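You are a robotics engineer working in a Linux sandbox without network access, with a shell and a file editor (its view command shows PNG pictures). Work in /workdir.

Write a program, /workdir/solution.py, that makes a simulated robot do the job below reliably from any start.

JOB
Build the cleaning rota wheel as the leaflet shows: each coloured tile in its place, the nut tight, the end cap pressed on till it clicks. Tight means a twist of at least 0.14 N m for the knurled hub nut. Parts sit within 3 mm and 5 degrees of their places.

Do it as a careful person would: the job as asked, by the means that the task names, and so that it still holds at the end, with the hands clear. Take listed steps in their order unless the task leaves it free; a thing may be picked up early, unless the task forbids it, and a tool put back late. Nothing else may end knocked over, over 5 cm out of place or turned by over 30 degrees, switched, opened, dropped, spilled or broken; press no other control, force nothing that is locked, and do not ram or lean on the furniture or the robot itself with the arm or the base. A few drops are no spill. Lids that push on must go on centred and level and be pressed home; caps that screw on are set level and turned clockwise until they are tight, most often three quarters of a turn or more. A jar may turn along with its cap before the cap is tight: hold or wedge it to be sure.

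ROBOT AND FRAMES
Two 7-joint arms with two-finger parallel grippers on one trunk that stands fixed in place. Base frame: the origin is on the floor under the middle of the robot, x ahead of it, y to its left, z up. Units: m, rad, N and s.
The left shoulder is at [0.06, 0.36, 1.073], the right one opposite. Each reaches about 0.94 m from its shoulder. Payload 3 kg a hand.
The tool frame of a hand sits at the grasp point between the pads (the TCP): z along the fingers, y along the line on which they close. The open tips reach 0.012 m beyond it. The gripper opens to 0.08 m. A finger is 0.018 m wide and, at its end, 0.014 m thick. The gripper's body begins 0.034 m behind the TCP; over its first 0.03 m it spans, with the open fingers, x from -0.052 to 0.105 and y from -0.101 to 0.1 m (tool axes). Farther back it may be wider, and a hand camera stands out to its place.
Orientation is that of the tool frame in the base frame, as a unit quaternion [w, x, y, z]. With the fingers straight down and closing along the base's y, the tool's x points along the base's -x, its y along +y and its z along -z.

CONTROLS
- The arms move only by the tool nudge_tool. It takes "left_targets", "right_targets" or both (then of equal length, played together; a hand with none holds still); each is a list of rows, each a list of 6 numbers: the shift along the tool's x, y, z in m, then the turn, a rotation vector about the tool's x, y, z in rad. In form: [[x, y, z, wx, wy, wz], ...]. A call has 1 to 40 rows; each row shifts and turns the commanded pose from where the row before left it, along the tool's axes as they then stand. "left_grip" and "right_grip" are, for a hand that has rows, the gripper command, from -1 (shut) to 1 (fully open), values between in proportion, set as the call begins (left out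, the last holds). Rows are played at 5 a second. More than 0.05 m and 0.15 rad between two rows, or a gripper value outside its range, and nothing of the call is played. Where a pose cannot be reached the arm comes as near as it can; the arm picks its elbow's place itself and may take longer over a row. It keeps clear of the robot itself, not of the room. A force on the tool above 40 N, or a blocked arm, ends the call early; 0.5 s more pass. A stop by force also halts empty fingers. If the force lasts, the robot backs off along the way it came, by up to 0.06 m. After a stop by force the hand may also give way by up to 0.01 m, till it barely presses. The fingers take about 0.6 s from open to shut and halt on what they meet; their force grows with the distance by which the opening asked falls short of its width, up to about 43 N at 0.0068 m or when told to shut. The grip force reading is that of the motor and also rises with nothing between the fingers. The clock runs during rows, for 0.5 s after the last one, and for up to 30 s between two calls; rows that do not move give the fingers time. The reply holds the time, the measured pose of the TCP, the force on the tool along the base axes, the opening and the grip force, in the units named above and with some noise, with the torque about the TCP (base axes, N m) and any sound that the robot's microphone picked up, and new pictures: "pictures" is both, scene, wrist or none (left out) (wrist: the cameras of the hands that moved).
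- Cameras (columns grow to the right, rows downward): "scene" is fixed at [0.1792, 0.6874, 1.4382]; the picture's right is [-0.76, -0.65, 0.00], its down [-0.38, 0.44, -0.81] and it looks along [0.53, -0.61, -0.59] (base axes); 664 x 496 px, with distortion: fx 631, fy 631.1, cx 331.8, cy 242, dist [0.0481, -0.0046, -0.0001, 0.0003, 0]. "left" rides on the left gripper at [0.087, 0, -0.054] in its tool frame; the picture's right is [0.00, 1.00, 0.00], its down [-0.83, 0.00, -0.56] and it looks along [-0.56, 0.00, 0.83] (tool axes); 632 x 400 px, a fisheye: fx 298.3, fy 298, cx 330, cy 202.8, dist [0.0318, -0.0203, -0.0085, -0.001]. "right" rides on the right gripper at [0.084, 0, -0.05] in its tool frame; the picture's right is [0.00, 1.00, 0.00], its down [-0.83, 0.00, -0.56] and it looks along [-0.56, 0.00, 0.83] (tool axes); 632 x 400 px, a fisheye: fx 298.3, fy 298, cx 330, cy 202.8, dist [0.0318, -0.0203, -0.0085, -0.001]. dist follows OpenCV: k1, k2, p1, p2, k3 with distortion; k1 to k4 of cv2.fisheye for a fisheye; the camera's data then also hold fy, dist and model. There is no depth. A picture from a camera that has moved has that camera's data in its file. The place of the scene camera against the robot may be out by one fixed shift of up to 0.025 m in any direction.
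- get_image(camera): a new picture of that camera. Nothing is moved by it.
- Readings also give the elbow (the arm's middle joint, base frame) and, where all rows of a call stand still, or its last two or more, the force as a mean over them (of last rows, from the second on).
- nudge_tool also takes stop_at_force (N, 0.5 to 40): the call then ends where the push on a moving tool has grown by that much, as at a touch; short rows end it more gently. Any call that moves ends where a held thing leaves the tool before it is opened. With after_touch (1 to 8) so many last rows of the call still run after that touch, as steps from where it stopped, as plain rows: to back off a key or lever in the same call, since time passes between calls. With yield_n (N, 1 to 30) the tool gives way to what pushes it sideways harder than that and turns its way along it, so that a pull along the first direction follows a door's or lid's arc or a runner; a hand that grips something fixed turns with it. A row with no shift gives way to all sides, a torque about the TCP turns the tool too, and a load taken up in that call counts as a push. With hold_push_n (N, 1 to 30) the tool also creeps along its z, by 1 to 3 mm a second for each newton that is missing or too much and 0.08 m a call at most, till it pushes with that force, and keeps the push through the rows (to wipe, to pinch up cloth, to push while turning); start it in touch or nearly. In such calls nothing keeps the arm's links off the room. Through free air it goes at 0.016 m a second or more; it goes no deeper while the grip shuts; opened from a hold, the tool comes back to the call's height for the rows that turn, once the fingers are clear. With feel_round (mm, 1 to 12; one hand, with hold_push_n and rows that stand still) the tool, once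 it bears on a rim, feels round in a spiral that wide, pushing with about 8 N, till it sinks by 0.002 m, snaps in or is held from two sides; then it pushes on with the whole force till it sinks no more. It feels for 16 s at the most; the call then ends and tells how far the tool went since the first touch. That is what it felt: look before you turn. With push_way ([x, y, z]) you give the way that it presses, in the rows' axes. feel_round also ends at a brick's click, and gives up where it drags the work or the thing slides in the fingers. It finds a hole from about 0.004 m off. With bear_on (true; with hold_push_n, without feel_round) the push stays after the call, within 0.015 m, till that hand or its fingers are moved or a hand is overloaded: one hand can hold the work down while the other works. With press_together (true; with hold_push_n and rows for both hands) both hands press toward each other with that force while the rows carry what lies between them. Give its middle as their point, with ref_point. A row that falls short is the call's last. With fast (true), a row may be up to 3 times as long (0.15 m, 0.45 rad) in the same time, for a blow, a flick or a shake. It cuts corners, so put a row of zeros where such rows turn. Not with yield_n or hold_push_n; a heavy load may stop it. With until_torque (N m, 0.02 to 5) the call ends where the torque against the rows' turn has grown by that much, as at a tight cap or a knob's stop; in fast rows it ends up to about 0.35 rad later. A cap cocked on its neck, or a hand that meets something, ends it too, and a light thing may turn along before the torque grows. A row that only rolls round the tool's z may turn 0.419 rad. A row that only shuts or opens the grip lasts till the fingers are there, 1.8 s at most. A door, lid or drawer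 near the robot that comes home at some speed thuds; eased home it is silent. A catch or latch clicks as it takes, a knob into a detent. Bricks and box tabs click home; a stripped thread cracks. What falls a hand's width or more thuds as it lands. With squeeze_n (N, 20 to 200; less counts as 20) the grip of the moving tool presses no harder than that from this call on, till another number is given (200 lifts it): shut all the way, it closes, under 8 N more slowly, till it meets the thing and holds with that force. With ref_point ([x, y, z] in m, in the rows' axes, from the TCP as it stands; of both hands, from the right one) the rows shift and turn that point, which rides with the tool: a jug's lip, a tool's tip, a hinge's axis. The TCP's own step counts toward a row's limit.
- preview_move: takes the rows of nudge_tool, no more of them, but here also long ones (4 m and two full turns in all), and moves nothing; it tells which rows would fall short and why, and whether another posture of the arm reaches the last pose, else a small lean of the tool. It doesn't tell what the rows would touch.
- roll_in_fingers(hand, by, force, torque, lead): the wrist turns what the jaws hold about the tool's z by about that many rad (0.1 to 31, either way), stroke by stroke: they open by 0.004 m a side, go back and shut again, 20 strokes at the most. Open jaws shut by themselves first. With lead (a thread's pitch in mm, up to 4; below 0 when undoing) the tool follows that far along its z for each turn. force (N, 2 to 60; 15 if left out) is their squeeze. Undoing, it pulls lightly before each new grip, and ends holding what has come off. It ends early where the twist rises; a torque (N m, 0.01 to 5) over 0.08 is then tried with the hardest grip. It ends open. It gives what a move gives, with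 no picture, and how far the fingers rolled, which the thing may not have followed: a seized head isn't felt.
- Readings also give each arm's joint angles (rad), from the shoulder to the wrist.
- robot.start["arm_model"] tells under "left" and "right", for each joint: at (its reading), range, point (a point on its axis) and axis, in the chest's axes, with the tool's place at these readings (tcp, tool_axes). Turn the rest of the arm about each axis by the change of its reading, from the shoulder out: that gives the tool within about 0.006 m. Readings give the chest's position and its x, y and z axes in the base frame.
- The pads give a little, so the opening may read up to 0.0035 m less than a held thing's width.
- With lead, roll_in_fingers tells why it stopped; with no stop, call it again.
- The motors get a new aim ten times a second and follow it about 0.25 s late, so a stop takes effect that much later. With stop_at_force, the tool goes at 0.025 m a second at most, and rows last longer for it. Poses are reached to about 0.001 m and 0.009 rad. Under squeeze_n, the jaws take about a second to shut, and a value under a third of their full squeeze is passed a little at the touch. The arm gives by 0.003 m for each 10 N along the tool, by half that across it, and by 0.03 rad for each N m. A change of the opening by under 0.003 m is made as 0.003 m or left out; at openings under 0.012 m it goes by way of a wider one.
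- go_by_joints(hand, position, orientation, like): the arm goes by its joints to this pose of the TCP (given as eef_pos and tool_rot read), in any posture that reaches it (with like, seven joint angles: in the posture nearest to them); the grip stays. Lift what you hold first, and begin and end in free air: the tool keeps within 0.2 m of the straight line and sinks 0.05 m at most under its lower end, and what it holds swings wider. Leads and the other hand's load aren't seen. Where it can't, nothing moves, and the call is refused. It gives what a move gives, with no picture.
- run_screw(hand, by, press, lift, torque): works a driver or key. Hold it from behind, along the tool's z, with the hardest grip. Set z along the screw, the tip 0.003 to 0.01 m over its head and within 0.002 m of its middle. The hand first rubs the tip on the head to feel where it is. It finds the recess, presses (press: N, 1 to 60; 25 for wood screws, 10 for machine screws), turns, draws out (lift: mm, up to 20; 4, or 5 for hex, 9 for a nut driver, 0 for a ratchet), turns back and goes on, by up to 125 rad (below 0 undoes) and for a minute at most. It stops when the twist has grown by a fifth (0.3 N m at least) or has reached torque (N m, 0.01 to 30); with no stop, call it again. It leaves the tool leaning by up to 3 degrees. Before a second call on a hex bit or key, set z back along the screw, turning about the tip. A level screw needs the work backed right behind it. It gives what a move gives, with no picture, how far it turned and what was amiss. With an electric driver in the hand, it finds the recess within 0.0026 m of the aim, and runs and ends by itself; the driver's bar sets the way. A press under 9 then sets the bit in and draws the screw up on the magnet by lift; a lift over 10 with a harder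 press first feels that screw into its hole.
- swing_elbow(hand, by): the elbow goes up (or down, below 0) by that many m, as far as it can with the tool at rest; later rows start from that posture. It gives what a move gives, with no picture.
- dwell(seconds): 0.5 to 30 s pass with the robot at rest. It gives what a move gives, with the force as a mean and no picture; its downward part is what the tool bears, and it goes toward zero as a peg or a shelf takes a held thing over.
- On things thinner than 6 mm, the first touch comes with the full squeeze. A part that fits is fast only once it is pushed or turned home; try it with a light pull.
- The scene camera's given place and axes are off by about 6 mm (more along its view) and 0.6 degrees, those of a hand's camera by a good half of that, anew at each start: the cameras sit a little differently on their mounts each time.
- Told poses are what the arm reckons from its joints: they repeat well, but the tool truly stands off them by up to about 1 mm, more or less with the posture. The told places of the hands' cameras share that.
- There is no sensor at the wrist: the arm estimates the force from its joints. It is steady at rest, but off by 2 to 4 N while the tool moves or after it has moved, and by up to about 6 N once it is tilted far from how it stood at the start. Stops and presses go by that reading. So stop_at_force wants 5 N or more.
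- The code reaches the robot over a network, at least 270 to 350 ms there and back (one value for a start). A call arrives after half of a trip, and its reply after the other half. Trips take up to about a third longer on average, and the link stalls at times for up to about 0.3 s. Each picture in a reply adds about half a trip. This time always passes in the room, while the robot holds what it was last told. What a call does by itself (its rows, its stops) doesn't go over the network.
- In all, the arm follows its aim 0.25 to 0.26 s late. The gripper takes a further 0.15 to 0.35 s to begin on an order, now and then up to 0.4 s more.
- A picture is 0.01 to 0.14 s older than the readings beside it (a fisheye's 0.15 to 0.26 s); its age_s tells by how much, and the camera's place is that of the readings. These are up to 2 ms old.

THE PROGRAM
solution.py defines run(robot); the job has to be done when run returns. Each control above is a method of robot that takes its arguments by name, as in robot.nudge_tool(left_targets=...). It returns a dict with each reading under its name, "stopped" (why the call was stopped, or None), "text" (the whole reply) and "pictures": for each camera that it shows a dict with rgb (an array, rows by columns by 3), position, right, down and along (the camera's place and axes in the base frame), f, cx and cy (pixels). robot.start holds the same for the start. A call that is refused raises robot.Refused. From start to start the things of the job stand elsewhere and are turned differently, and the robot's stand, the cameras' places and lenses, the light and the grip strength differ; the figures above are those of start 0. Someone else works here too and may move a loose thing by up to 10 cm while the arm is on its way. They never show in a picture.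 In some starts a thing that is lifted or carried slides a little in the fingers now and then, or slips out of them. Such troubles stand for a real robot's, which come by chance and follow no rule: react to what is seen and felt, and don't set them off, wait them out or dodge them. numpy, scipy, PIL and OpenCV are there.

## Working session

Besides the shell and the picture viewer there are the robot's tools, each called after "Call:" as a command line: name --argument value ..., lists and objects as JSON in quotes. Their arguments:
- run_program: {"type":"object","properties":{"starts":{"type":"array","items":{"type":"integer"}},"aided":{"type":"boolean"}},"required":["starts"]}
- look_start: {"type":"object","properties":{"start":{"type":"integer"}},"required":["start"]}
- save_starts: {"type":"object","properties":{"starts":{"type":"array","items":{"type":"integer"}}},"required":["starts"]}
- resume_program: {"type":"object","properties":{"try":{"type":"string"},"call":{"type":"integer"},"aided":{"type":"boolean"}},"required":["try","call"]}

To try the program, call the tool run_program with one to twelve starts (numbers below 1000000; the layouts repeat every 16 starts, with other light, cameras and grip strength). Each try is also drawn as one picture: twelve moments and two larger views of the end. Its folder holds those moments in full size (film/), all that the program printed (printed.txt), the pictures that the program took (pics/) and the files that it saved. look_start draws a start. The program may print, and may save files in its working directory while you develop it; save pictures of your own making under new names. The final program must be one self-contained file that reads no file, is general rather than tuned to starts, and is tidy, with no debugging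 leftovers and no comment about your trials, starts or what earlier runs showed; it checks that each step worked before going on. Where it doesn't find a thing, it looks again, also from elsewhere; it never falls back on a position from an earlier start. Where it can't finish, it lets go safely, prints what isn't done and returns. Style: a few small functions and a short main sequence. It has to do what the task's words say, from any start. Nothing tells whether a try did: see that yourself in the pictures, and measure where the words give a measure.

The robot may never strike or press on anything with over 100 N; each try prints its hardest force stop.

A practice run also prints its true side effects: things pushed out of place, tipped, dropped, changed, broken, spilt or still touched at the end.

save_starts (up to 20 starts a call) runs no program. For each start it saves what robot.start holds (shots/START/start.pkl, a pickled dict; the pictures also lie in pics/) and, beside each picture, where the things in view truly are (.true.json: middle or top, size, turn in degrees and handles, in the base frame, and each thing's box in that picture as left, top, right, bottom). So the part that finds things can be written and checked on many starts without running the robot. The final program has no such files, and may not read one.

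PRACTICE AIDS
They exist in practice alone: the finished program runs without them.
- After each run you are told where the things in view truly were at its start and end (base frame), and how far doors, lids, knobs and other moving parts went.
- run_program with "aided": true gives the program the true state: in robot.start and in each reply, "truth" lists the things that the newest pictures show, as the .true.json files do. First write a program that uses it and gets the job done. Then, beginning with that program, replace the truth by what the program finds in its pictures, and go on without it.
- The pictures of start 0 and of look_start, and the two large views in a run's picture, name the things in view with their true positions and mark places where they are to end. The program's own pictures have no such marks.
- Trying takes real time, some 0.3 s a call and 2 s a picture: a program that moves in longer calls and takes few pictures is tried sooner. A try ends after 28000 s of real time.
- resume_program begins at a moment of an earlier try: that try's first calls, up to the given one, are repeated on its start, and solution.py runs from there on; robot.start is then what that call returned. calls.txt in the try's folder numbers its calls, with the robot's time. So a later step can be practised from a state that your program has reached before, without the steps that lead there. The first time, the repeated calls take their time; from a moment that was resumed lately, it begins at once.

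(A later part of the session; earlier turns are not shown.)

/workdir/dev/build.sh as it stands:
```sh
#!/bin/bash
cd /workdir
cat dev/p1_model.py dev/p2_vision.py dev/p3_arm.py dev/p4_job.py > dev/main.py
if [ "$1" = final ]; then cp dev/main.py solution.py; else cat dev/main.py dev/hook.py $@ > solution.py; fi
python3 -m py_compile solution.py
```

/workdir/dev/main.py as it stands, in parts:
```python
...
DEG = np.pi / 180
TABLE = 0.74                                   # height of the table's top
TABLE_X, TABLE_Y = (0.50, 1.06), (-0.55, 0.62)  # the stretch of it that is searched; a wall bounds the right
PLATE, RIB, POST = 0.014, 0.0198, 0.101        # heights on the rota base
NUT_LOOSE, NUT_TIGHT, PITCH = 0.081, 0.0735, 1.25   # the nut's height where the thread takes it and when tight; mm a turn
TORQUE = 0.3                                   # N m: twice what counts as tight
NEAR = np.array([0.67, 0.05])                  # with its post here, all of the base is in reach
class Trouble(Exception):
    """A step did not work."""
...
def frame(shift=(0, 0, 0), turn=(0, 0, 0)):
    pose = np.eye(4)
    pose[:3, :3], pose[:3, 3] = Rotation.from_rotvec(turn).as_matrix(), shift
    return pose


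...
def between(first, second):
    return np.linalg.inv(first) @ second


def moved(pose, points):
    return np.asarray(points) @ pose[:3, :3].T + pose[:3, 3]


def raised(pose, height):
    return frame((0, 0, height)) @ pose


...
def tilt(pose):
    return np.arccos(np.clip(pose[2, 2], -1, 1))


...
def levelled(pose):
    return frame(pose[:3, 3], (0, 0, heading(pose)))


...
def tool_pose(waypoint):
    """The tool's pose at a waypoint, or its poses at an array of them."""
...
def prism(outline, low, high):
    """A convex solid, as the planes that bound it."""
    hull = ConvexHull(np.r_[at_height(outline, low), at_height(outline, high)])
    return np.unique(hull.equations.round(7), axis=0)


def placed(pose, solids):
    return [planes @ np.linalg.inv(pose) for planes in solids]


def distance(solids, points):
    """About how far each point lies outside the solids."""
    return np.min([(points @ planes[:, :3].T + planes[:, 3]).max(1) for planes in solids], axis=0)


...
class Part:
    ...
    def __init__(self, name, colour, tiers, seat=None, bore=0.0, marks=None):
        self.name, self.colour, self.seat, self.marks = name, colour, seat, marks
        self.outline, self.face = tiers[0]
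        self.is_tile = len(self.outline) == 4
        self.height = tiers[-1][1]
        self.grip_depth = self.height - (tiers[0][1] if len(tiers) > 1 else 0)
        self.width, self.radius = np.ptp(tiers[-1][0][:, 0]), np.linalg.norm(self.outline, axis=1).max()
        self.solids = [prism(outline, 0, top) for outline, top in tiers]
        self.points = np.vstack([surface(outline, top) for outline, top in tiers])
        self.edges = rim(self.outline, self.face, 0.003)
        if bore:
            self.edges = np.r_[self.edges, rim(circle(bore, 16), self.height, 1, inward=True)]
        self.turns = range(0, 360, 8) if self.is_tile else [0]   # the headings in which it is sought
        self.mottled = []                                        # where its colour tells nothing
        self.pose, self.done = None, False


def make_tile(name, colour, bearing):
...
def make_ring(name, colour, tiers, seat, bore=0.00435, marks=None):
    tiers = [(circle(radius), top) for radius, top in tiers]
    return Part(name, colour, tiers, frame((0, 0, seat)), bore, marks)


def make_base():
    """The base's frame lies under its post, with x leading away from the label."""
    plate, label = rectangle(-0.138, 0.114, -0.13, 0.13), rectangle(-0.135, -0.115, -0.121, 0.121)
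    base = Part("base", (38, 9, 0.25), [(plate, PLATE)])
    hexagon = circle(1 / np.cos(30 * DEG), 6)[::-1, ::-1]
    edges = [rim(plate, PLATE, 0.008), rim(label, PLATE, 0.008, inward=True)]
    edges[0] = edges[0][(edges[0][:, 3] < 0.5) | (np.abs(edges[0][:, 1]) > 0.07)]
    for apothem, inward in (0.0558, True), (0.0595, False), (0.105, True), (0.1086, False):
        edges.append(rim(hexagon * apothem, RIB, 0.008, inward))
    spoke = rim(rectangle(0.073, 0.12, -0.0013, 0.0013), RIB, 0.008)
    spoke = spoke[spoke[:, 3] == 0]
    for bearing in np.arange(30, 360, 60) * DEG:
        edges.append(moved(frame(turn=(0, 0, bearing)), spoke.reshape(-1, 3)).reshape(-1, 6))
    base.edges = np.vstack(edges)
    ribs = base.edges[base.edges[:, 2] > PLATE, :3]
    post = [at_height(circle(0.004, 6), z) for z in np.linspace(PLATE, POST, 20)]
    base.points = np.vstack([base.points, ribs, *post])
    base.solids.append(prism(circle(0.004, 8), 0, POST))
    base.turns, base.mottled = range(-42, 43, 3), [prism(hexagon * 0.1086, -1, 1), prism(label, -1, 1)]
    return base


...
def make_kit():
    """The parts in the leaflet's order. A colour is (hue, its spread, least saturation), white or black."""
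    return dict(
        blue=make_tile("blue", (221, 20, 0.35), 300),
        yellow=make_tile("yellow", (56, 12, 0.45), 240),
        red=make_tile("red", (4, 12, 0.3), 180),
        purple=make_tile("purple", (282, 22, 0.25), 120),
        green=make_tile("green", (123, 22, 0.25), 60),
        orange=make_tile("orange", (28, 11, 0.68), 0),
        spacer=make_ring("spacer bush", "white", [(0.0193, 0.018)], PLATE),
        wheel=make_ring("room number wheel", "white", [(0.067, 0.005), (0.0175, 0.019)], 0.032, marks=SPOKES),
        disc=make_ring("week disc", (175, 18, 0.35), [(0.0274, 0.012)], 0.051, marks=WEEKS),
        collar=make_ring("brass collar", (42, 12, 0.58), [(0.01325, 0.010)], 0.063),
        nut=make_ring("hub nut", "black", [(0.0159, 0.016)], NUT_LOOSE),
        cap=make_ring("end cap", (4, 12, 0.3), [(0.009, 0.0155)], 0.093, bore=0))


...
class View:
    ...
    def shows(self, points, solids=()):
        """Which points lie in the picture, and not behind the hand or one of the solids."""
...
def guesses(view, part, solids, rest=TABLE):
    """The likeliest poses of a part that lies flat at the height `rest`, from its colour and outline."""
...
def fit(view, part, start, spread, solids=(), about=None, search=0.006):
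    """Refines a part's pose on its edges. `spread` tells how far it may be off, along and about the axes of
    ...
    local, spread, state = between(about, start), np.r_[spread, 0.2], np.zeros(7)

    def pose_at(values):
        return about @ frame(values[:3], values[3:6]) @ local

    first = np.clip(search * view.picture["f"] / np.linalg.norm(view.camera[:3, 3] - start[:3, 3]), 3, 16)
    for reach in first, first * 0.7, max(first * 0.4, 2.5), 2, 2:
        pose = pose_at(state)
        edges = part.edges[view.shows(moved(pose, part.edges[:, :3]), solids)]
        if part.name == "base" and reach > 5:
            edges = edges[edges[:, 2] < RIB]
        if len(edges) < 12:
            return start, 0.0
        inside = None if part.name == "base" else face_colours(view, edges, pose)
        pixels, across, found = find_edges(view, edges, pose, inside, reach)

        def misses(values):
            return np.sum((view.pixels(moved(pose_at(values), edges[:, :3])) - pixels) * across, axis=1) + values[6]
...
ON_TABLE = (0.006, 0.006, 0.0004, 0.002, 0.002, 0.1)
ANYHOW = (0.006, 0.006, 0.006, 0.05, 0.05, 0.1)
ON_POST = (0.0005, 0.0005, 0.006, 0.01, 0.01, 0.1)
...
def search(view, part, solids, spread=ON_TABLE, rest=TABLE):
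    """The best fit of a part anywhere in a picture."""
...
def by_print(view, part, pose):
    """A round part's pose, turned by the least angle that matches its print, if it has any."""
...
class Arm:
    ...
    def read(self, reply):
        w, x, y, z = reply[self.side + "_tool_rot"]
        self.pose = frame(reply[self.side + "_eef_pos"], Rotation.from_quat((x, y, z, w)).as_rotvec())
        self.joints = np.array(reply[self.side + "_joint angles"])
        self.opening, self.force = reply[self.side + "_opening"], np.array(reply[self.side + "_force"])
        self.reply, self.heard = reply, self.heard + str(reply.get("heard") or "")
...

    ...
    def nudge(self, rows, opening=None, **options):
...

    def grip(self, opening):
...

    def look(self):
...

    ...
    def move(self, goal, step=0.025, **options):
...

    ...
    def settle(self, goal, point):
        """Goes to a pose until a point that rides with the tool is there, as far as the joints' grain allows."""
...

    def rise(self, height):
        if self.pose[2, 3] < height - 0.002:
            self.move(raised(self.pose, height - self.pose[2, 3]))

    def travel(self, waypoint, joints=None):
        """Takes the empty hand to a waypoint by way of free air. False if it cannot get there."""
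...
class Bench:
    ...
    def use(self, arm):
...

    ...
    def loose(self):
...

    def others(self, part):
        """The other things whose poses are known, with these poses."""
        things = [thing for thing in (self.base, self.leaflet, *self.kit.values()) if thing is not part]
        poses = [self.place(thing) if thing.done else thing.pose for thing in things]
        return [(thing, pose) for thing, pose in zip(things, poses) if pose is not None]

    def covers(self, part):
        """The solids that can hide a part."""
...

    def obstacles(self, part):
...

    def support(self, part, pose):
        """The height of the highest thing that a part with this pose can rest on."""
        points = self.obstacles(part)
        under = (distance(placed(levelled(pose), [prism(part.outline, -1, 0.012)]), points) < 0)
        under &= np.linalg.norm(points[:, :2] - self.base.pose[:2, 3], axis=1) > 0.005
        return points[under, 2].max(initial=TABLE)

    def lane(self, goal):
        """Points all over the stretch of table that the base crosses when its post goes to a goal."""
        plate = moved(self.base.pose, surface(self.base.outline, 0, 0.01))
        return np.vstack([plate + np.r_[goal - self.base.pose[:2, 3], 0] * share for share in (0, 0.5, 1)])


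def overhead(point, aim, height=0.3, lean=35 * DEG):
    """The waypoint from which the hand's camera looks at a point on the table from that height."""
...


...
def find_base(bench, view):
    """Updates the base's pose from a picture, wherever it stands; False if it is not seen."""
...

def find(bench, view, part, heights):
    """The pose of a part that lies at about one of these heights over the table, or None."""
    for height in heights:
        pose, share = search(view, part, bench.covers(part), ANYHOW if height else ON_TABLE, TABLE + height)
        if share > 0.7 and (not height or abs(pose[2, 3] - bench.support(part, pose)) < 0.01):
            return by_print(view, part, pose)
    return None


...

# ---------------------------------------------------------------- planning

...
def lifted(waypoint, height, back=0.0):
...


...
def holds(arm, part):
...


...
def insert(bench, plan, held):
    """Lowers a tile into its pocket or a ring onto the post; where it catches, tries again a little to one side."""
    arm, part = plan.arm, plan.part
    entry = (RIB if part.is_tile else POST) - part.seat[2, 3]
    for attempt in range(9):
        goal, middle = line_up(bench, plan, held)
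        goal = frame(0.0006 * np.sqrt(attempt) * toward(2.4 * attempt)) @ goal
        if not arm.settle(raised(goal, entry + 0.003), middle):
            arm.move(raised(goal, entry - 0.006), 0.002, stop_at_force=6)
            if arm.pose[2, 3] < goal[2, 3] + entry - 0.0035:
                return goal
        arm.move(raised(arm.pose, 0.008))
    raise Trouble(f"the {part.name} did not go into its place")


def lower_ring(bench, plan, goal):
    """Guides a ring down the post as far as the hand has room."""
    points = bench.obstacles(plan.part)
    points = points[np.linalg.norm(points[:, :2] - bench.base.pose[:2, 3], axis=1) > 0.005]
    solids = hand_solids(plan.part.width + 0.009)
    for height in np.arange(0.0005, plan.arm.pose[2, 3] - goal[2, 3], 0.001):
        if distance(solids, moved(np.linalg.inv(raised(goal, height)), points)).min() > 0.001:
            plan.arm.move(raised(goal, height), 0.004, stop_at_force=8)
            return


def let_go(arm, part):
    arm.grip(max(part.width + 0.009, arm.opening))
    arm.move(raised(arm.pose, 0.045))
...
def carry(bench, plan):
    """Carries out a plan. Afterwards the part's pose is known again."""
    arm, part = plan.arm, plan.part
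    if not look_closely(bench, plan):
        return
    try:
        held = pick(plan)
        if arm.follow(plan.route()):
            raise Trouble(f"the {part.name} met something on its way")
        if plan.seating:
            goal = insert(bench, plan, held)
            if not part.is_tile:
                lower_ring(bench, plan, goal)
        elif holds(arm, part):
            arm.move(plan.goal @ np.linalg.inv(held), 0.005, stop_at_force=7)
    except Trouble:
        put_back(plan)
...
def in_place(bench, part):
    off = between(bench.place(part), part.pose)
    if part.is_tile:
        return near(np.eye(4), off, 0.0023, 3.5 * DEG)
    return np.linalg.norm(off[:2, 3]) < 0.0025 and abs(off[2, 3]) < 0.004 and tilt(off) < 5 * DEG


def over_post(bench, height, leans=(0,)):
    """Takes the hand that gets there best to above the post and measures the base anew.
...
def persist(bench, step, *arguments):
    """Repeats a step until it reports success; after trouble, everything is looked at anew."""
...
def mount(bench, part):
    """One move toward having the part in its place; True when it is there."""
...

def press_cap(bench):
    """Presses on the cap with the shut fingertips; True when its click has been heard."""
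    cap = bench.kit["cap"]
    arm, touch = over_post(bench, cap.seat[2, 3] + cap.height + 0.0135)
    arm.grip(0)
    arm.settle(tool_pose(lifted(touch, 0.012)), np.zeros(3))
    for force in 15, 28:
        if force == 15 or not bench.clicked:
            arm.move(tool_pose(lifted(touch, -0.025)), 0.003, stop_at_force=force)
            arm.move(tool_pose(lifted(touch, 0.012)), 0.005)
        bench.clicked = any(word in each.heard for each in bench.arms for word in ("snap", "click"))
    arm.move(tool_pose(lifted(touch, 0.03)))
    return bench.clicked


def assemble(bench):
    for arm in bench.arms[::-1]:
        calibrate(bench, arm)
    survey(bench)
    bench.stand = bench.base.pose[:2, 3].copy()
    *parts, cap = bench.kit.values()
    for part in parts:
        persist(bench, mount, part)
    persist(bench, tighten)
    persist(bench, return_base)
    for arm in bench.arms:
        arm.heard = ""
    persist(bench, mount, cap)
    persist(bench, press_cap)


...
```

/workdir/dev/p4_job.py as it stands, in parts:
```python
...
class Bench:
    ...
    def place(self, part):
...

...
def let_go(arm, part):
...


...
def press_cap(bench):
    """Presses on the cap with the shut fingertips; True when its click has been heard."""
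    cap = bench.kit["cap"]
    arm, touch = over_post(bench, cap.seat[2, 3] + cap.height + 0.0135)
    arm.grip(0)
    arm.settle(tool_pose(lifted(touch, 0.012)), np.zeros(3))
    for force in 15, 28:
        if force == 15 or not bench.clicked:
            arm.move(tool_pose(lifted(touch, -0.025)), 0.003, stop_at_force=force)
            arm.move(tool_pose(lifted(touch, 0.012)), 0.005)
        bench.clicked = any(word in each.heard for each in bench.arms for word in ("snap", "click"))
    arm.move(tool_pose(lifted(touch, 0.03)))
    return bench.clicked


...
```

```bash
cd /workdir; python3 - <<'E'
import re
def sub(path, old, new):
    s=open(path).read(); assert s.count(old)==1,(path,old,s.count(old)); open(path,'w').write(s.replace(old,new))
m,v,a,j='dev/p1_model.py','dev/p2_vision.py','dev/p3_arm.py','dev/p4_job.py'
sub(m,"PLATE, RIB, POST = 0.014, 0.0198, 0.101        # heights on the rota base\n",
"PLATE, RIB, POST = 0.014, 0.0198, 0.101        # heights on the rota base\nSHOULDER = 0.073                               # where the post widens below its thread\n")
sub(m,"""        self.pose, self.done = None, False

""","""        self.domed = False                                       # its top blends into its side
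        self.pose, self.done = None, False

    def contour(self, eye):
        \"\"\"The edges that show to an eye in the part's frame.\"\"\"
        edges = self.edges.copy()
        if self.domed:
            edges[np.sum(edges[:, 3:] * (eye - edges[:, :3]), axis=1) > 0, 2] = 0
        return edges

""")
sub(m,"""def make_base():""","""def make_cap():
    cap = make_ring("end cap", (4, 12, 0.3), [(0.009, 0.0155)], 0.093, bore=0)
    cap.domed = True
    return cap


def make_base():""")
sub(m,"""cap=make_ring("end cap", (4, 12, 0.3), [(0.009, 0.0155)], 0.093, bore=0))""","cap=make_cap())")
sub(v,"""        edges = part.edges[view.shows(moved(pose, part.edges[:, :3]), solids)]
""","""        edges = part.contour(between(pose, view.camera)[:3, 3])
        edges = edges[view.shows(moved(pose, edges[:, :3]), solids)]
""")
sub(a,"""    def rise(self, height):""","""    def feel_down(self):
        \"\"\"Feels round for the way on, and sinks as far as it leads.\"\"\"
        self.nudge(np.zeros((3, 6)), hold_push_n=5, feel_round=2, push_way=(-self.pose[2, :3]).tolist())

    def rise(self, height):""")
s=open(j).read()
i0,i1=s.index('def find(bench'),s.index('# ---------------------------------------------------------------- planning')
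s=s[:i0]+'''def find(bench, views, part, heights, least):
    """The pose of a part that rests at about one of these heights over the table, or None."""
    found = None
    for view, height in itertools.product(views, heights):
        pose, share = search(view, part, bench.covers(part), ANYHOW if height else ON_TABLE, TABLE + height)
        if share > least and (not height or bench.holds_up(part, pose)):
            found, least = by_print(view, part, pose), share
    return found


def survey(bench):
    """Looks over the table, from one place after another, until the base and the loose parts are found."""
    base_found, views = False, []
    for part in bench.loose():
        part.pose = None
    for x, y in (0.75, 0.04), (0.75, -0.2), (0.75, 0.28), (0.62, 0.38), (0.85, 0.35), (0.82, -0.25), (0.62, -0.3):
        arm = bench.use(bench.arms[y < 0])
        if not arm.travel(overhead((x, y), 0, 0.36)):
            continue
        views.append(arm.look())
        if len(views) == 1 or bench.leaflet.pose is None:
            bench.leaflet.pose = next(guesses(views[-1], bench.leaflet, []), bench.leaflet.pose)
        base_found = base_found or find_base(bench, views[-1])
        for part in bench.missing():
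            part.pose = find(bench, views[-1:], part, [0], 0.7)
        if base_found and not bench.missing():
            return
    for part in bench.missing():
        part.pose = find(bench, views, part, {0, 0.017, 0.033, 0.05, SHOULDER, part.seat[2, 3]}, 0.55)


'''+s[i1:]
open(j,'w').write(s)
sub(j,"""    def others(self, part):""","""    def missing(self):
        return [part for part in self.loose() if part.pose is None]

    def others(self, part):""")
i=s.index('    def support('); k=s.index('    def lane(')
s=open(j).read(); i=s.index('    def support('); k=s.index('    def lane(')
s=s[:i]+'''    def holds_up(self, part, pose):
        """Whether a part with this pose would rest on something or hang on the post."""
        points = self.obstacles(part)
        under = distance(placed(levelled(pose), [prism(part.outline, -1, 0.004)]), points) < 0
        return pose[2, 3] < points[under, 2].max(initial=TABLE) + 0.008

'''+s[k:]
open(j,'w').write(s)
sub(j,"""            arm.move(raised(goal, entry - 0.006), 0.002, stop_at_force=6)
            if arm.pose[2, 3] < goal[2, 3] + entry - 0.0035:""","""            arm.move(raised(goal, entry - 0.006), 0.002, stop_at_force=6)
            if arm.pose[2, 3] > goal[2, 3] + entry - 0.0035 and not part.is_tile and attempt % 2:
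                arm.feel_down()
            if arm.pose[2, 3] < goal[2, 3] + entry - 0.0035:""")
sub(j,'''    """Guides a ring down the post as far as the hand has room."""''','''    """Guides a ring down the post, past its shoulder, as far as the hand has room."""''')
sub(j,"""    points = bench.obstacles(plan.part)
    points = points[np""","""    arm, points = plan.arm, bench.obstacles(plan.part)
    points = points[np""")
sub(j,"""np.arange(0.0005, plan.arm.pose[2, 3] - goal[2, 3], 0.001):""","""np.arange(0.0005, arm.pose[2, 3] - goal[2, 3], 0.001):""")
sub(j,"""            plan.arm.move(raised(goal, height), 0.004, stop_at_force=8)
            return
""","""            arm.move(raised(goal, height), 0.004, stop_at_force=8)
            for _ in range(2):
                if arm.pose[2, 3] > goal[2, 3] + height + 0.005 and holds(arm, plan.part):
                    arm.feel_down()
            return
""")
sub(j,'''raise Trouble(f"the {part.name} met something on its way")''','''raise Trouble(f"the {part.name} " + ("met something" if holds(arm, part) else "slipped out") + " on its way")''')
sub(j,"""    return np.linalg.norm(off[:2, 3]) < 0.0025 and abs(off[2, 3]) < 0.004 and tilt(off) < 5 * DEG
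""","""    depth = max(0.004, 9e-5 / part.radius)   # a picture tells a ring's height by its size, so coarsely for a small one
    return np.linalg.norm(off[:2, 3]) < 0.0025 and abs(off[2, 3]) < depth and tilt(off) < 5 * DEG
""")
s=open(j).read(); i=s.index('def press_cap('); k=s.index('def assemble(')
s=s[:i]+'''def press_cap(bench):
    """Sets the cap on and presses it with the shut fingertips; True when its click has been heard."""
    cap = bench.kit["cap"]
    if not cap.done and not mount(bench, cap):
        return False
    arm, touch = over_post(bench, cap.seat[2, 3] + cap.height + 0.0135)
    arm.grip(0)
    arm.settle(tool_pose(lifted(touch, 0.012)), np.zeros(3))
    for force in 15, 28:
        arm.move(tool_pose(lifted(touch, -0.012)), 0.003, stop_at_force=force)
        bench.clicked = any(word in each.heard for each in bench.arms for word in ("snap", "click"))
        arm.move(tool_pose(lifted(touch, 0.012)), 0.005)
        if bench.clicked:
            return True
    cap.done = False
    raise Trouble("the cap did not click")


'''+s[k:]
s=s.replace("    persist(bench, mount, cap)\n","").replace("    *parts, cap = bench.kit.values()\n    for part in parts:\n","    for part in list(bench.kit.values())[:-1]:\n")
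open(j,'w').write(s)
E
dev/build.sh; grep -n "touch, -0" dev/main.py
```

```text
1207:        arm.move(tool_pose(lifted(touch, -0.012)), 0.003, stop_at_force=force)
```

```bash
cd /workdir; python3 - <<'E'
def sub(path, old, new):
    s=open(path).read(); assert s.count(old)==1,(path,old,s.count(old)); open(path,'w').write(s.replace(old,new))
j='dev/p4_job.py'
sub(j,"lifted(touch, -0.012)","lifted(touch, -0.025)")
sub(j,"""    cap.done = False
    raise Trouble("the cap did not click")
""","""    let_go(arm, cap)
    cap.done = fit(arm.look(), cap, bench.place(cap), ON_POST)[1] > 0.45
    raise Trouble("the cap did not click")
""")
sub(j,"return pose[2, 3] < points[under, 2].max(initial=TABLE) + 0.008","return TABLE - 0.005 < pose[2, 3] < points[under, 2].max(initial=TABLE) + 0.008")
E
dev/build.sh
```

```text
(no output)
```

Call:
run_program --starts '[3,6,7,8]' --aided true

```text
start 3: the program ran to its end; ended at 1008 s after 380 calls; force stops 0; side effects: none; picture: runs/016_start3/film.png
truly, at the start (base frame, m): rota base middle [0.7, 0.052, 0.79], turned -86.0 degrees; red chore tile middle [0.773, 0.289, 0.748], turned -83.0 degrees; yellow chore tile middle [0.598, 0.285, 0.748], turned -97.0 degrees; blue chore tile middle [0.693, -0.199, 0.748], turned -88.0 degrees; orange chore tile middle [0.772, -0.183, 0.748], turned -95.0 degrees; green chore tile middle [0.679, 0.269, 0.748], turned -95.0 degrees; purple chore tile middle [0.612, -0.18, 0.748], turned -97.0 degrees; spacer bush middle [0.877, -0.049, 0.749], turned -89.0 degrees; room number wheel middle [0.899, 0.344, 0.749], turned -94.0 degrees; week disc middle [0.845, -0.231, 0.746], turned -88.0 degrees; brass collar middle [0.882, 0.146, 0.745], turned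 -97.0 degrees; knurled hub nut middle [0.801, -0.336, 0.748], turned -75.0 degrees; end cap middle [0.664, -0.288, 0.748], turned -88.0 degrees
truly, at the end (base frame, m): rota base middle [0.7, 0.052, 0.79], turned -86.0 degrees; red chore tile middle [0.63, 0.047, 0.762], turned -86.0 degrees; yellow chore tile middle [0.676, -0.021, 0.762], turned -26.0 degrees; blue chore tile middle [0.758, -0.016, 0.762], turned 34.0 degrees; orange chore tile middle [0.794, 0.059, 0.762], turned 94.0 degrees; green chore tile middle [0.747, 0.127, 0.762], turned 154.0 degrees; purple chore tile middle [0.665, 0.121, 0.762], turned -146.0 degrees; room number wheel middle [0.712, 0.053, 0.781], turned -86.0 degrees; week disc middle [0.712, 0.053, 0.797], turned -85.0 degrees; brass collar middle [0.712, 0.053, 0.808], turned -145.0 degrees; knurled hub nut middle [0.712, 0.053, 0.822], turned -32.0 degrees; end cap middle [0.712, 0.053, 0.841], turned -96.0 degrees
the blue tile is not where it was; looking again
the base did not slide as it should; looking again

start 6: the program ran to its end; ended at 379 s after 100 calls; force stops 0; side effects: none; picture: runs/016_start6/film.png
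truly, at the start (base frame, m): rota base middle [0.766, 0.052, 0.79], turned -90.0 degrees; red chore tile middle [0.764, 0.265, 0.748], turned -86.0 degrees; yellow chore tile middle [0.595, 0.328, 0.748], turned -92.0 degrees; blue chore tile middle [0.686, -0.194, 0.748], turned -98.0 degrees; orange chore tile middle [0.761, -0.194, 0.748], turned -84.0 degrees; green chore tile middle [0.682, 0.329, 0.748], turned -98.0 degrees; purple chore tile middle [0.573, -0.093, 0.748], turned -108.0 degrees; spacer bush middle [0.881, -0.123, 0.749], turned -112.0 degrees; room number wheel middle [0.939, 0.269, 0.749], turned -88.0 degrees; week disc middle [0.844, -0.23, 0.746], turned -112.0 degrees; brass collar middle [0.84, 0.227, 0.745], turned -82.0 degrees; knurled hub nut middle [0.724, -0.334, 0.748], turned -64.0 degrees; end cap middle [0.603, -0.186, 0.748], turned -83.0 degrees
truly, at the end (base frame, m): rota base middle [0.766, 0.052, 0.79], turned -90.0 degrees; red chore tile middle [0.764, 0.265, 0.748], turned -86.0 degrees; yellow chore tile middle [0.595, 0.328, 0.748], turned -92.0 degrees; blue chore tile middle [0.725, -0.094, 0.758], turned 25.0 degrees; orange chore tile middle [0.761, -0.194, 0.748], turned -84.0 degrees; green chore tile middle [0.682, 0.329, 0.748], turned -98.0 degrees; purple chore tile middle [0.573, -0.093, 0.748], turned -108.0 degrees; spacer bush middle [0.881, -0.123, 0.749], turned -112.0 degrees; room number wheel middle [0.939, 0.269, 0.749], turned -88.0 degrees; week disc middle [0.844, -0.23, 0.746], turned -112.0 degrees; brass collar middle [0.84, 0.227, 0.745], turned -82.0 degrees; knurled hub nut middle [0.724, -0.334, 0.748], turned -64.0 degrees; end cap middle [0.603, -0.186, 0.748], turned -83.0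 degrees
the blue tile slipped out on its way; looking again
the blue tile lies in the base's way; looking again
the blue tile lies in the base's way; looking again
the blue tile lies in the base's way; looking again
the blue tile lies in the base's way; looking again
Stopped because the blue tile lies in the base's way. Not done: blue tile not in place, yellow tile not in place, red tile not in place, purple tile not in place, green tile not in place, orange tile not in place, spacer bush not in place, room number wheel not in place, week disc not in place, brass collar not in place, hub nut not in place, end cap not in place, nut not tight, cap not clicked on.

start 7: the program ran to its end; ended at 1320 s after 462 calls; force stops 0; side effects: none; picture: runs/016_start7/film.png
truly, at the start (base frame, m): rota base middle [0.711, 0.041, 0.79], turned -82.0 degrees; red chore tile middle [0.767, 0.328, 0.748], turned -69.0 degrees; yellow chore tile middle [0.592, 0.325, 0.748], turned -55.0 degrees; blue chore tile middle [0.688, -0.193, 0.748], turned -77.0 degrees; orange chore tile middle [0.785, -0.183, 0.748], turned -89.0 degrees; green chore tile middle [0.686, 0.305, 0.748], turned -90.0 degrees; purple chore tile middle [0.581, -0.201, 0.748], turned -98.0 degrees; spacer bush middle [0.861, -0.141, 0.749], turned -97.0 degrees; room number wheel middle [0.92, 0.379, 0.749], turned -121.0 degrees; week disc middle [0.852, -0.23, 0.746], turned -90.0 degrees; brass collar middle [0.774, 0.234, 0.745], turned -63.0 degrees; knurled hub nut middle [0.746, -0.329, 0.748], turned -93.0 degrees; end cap middle [0.643, -0.3, 0.748], turned -79.0 degrees
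truly, at the end (base frame, m): rota base middle [0.711, 0.042, 0.79], turned -82.0 degrees; red chore tile middle [0.642, 0.032, 0.762], turned -82.0 degrees; yellow chore tile middle [0.693, -0.033, 0.762], turned -22.0 degrees; blue chore tile middle [0.773, -0.022, 0.762], turned 38.0 degrees; orange chore tile middle [0.805, 0.055, 0.762], turned 98.0 degrees; green chore tile middle [0.755, 0.119, 0.762], turned 158.0 degrees; purple chore tile middle [0.673, 0.108, 0.762], turned -142.0 degrees; room number wheel middle [0.724, 0.043, 0.781], turned -142.0 degrees; week disc middle [0.723, 0.044, 0.797], turned -80.0 degrees; brass collar middle [0.724, 0.043, 0.808], turned -64.0 degrees; knurled hub nut middle [0.691, -0.103, 0.755], turned -113.0 degrees; end cap middle [0.643, -0.3, 0.748], turned -79.0 degrees
the base is not where it was; looking again
the base is not where it was; looking again
the hub nut slipped out on its way; looking again
the hub nut is not where it was; looking again
the hub nut is not where it was; looking again
the hub nut is not where it was; looking again
the hub nut is not where it was; looking again
Stopped because the hub nut is not where it was. Not done: hub nut not in place, end cap not in place, nut not tight, cap not clicked on.

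start 8: the program ran to its end; ended at 975 s after 365 calls; force stops 0; side effects: none; picture: runs/016_start8/film.png
truly, at the start (base frame, m): rota base middle [0.76, 0.057, 0.79], turned -98.0 degrees; red chore tile middle [0.773, 0.282, 0.748], turned -97.0 degrees; yellow chore tile middle [0.586, 0.314, 0.748], turned -95.0 degrees; blue chore tile middle [0.676, -0.193, 0.748], turned -89.0 degrees; orange chore tile middle [0.744, -0.173, 0.748], turned -93.0 degrees; green chore tile middle [0.669, 0.298, 0.748], turned -92.0 degrees; purple chore tile middle [0.569, -0.182, 0.748], turned -80.0 degrees; spacer bush middle [0.824, -0.143, 0.749], turned -99.0 degrees; room number wheel middle [0.812, 0.425, 0.749], turned -90.0 degrees; week disc middle [0.828, -0.235, 0.746], turned -81.0 degrees; brass collar middle [0.856, 0.255, 0.745], turned -103.0 degrees; knurled hub nut middle [0.756, -0.311, 0.748], turned -102.0 degrees; end cap middle [0.706, -0.291, 0.748], turned -111.0 degrees
truly, at the end (base frame, m): rota base middle [0.741, 0.057, 0.79], turned -108.0 degrees; red chore tile middle [0.674, 0.078, 0.762], turned -108.0 degrees; yellow chore tile middle [0.691, -0.002, 0.762], turned -48.0 degrees; blue chore tile middle [0.769, -0.028, 0.762], turned 12.0 degrees; orange chore tile middle [0.83, 0.026, 0.762], turned 72.0 degrees; green chore tile middle [0.815, 0.107, 0.762], turned 132.0 degrees; purple chore tile middle [0.736, 0.134, 0.762], turned -168.0 degrees; room number wheel middle [0.753, 0.053, 0.781], turned -109.0 degrees; week disc middle [0.753, 0.053, 0.797], turned -114.0 degrees; brass collar middle [0.752, 0.053, 0.808], turned -111.0 degrees; knurled hub nut middle [0.752, 0.053, 0.822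], turned -64.0 degrees; end cap middle [0.752, 0.053, 0.841], turned -120.0 degrees
the purple tile is not where it was; looking again
the base did not slide as it should; looking again
```

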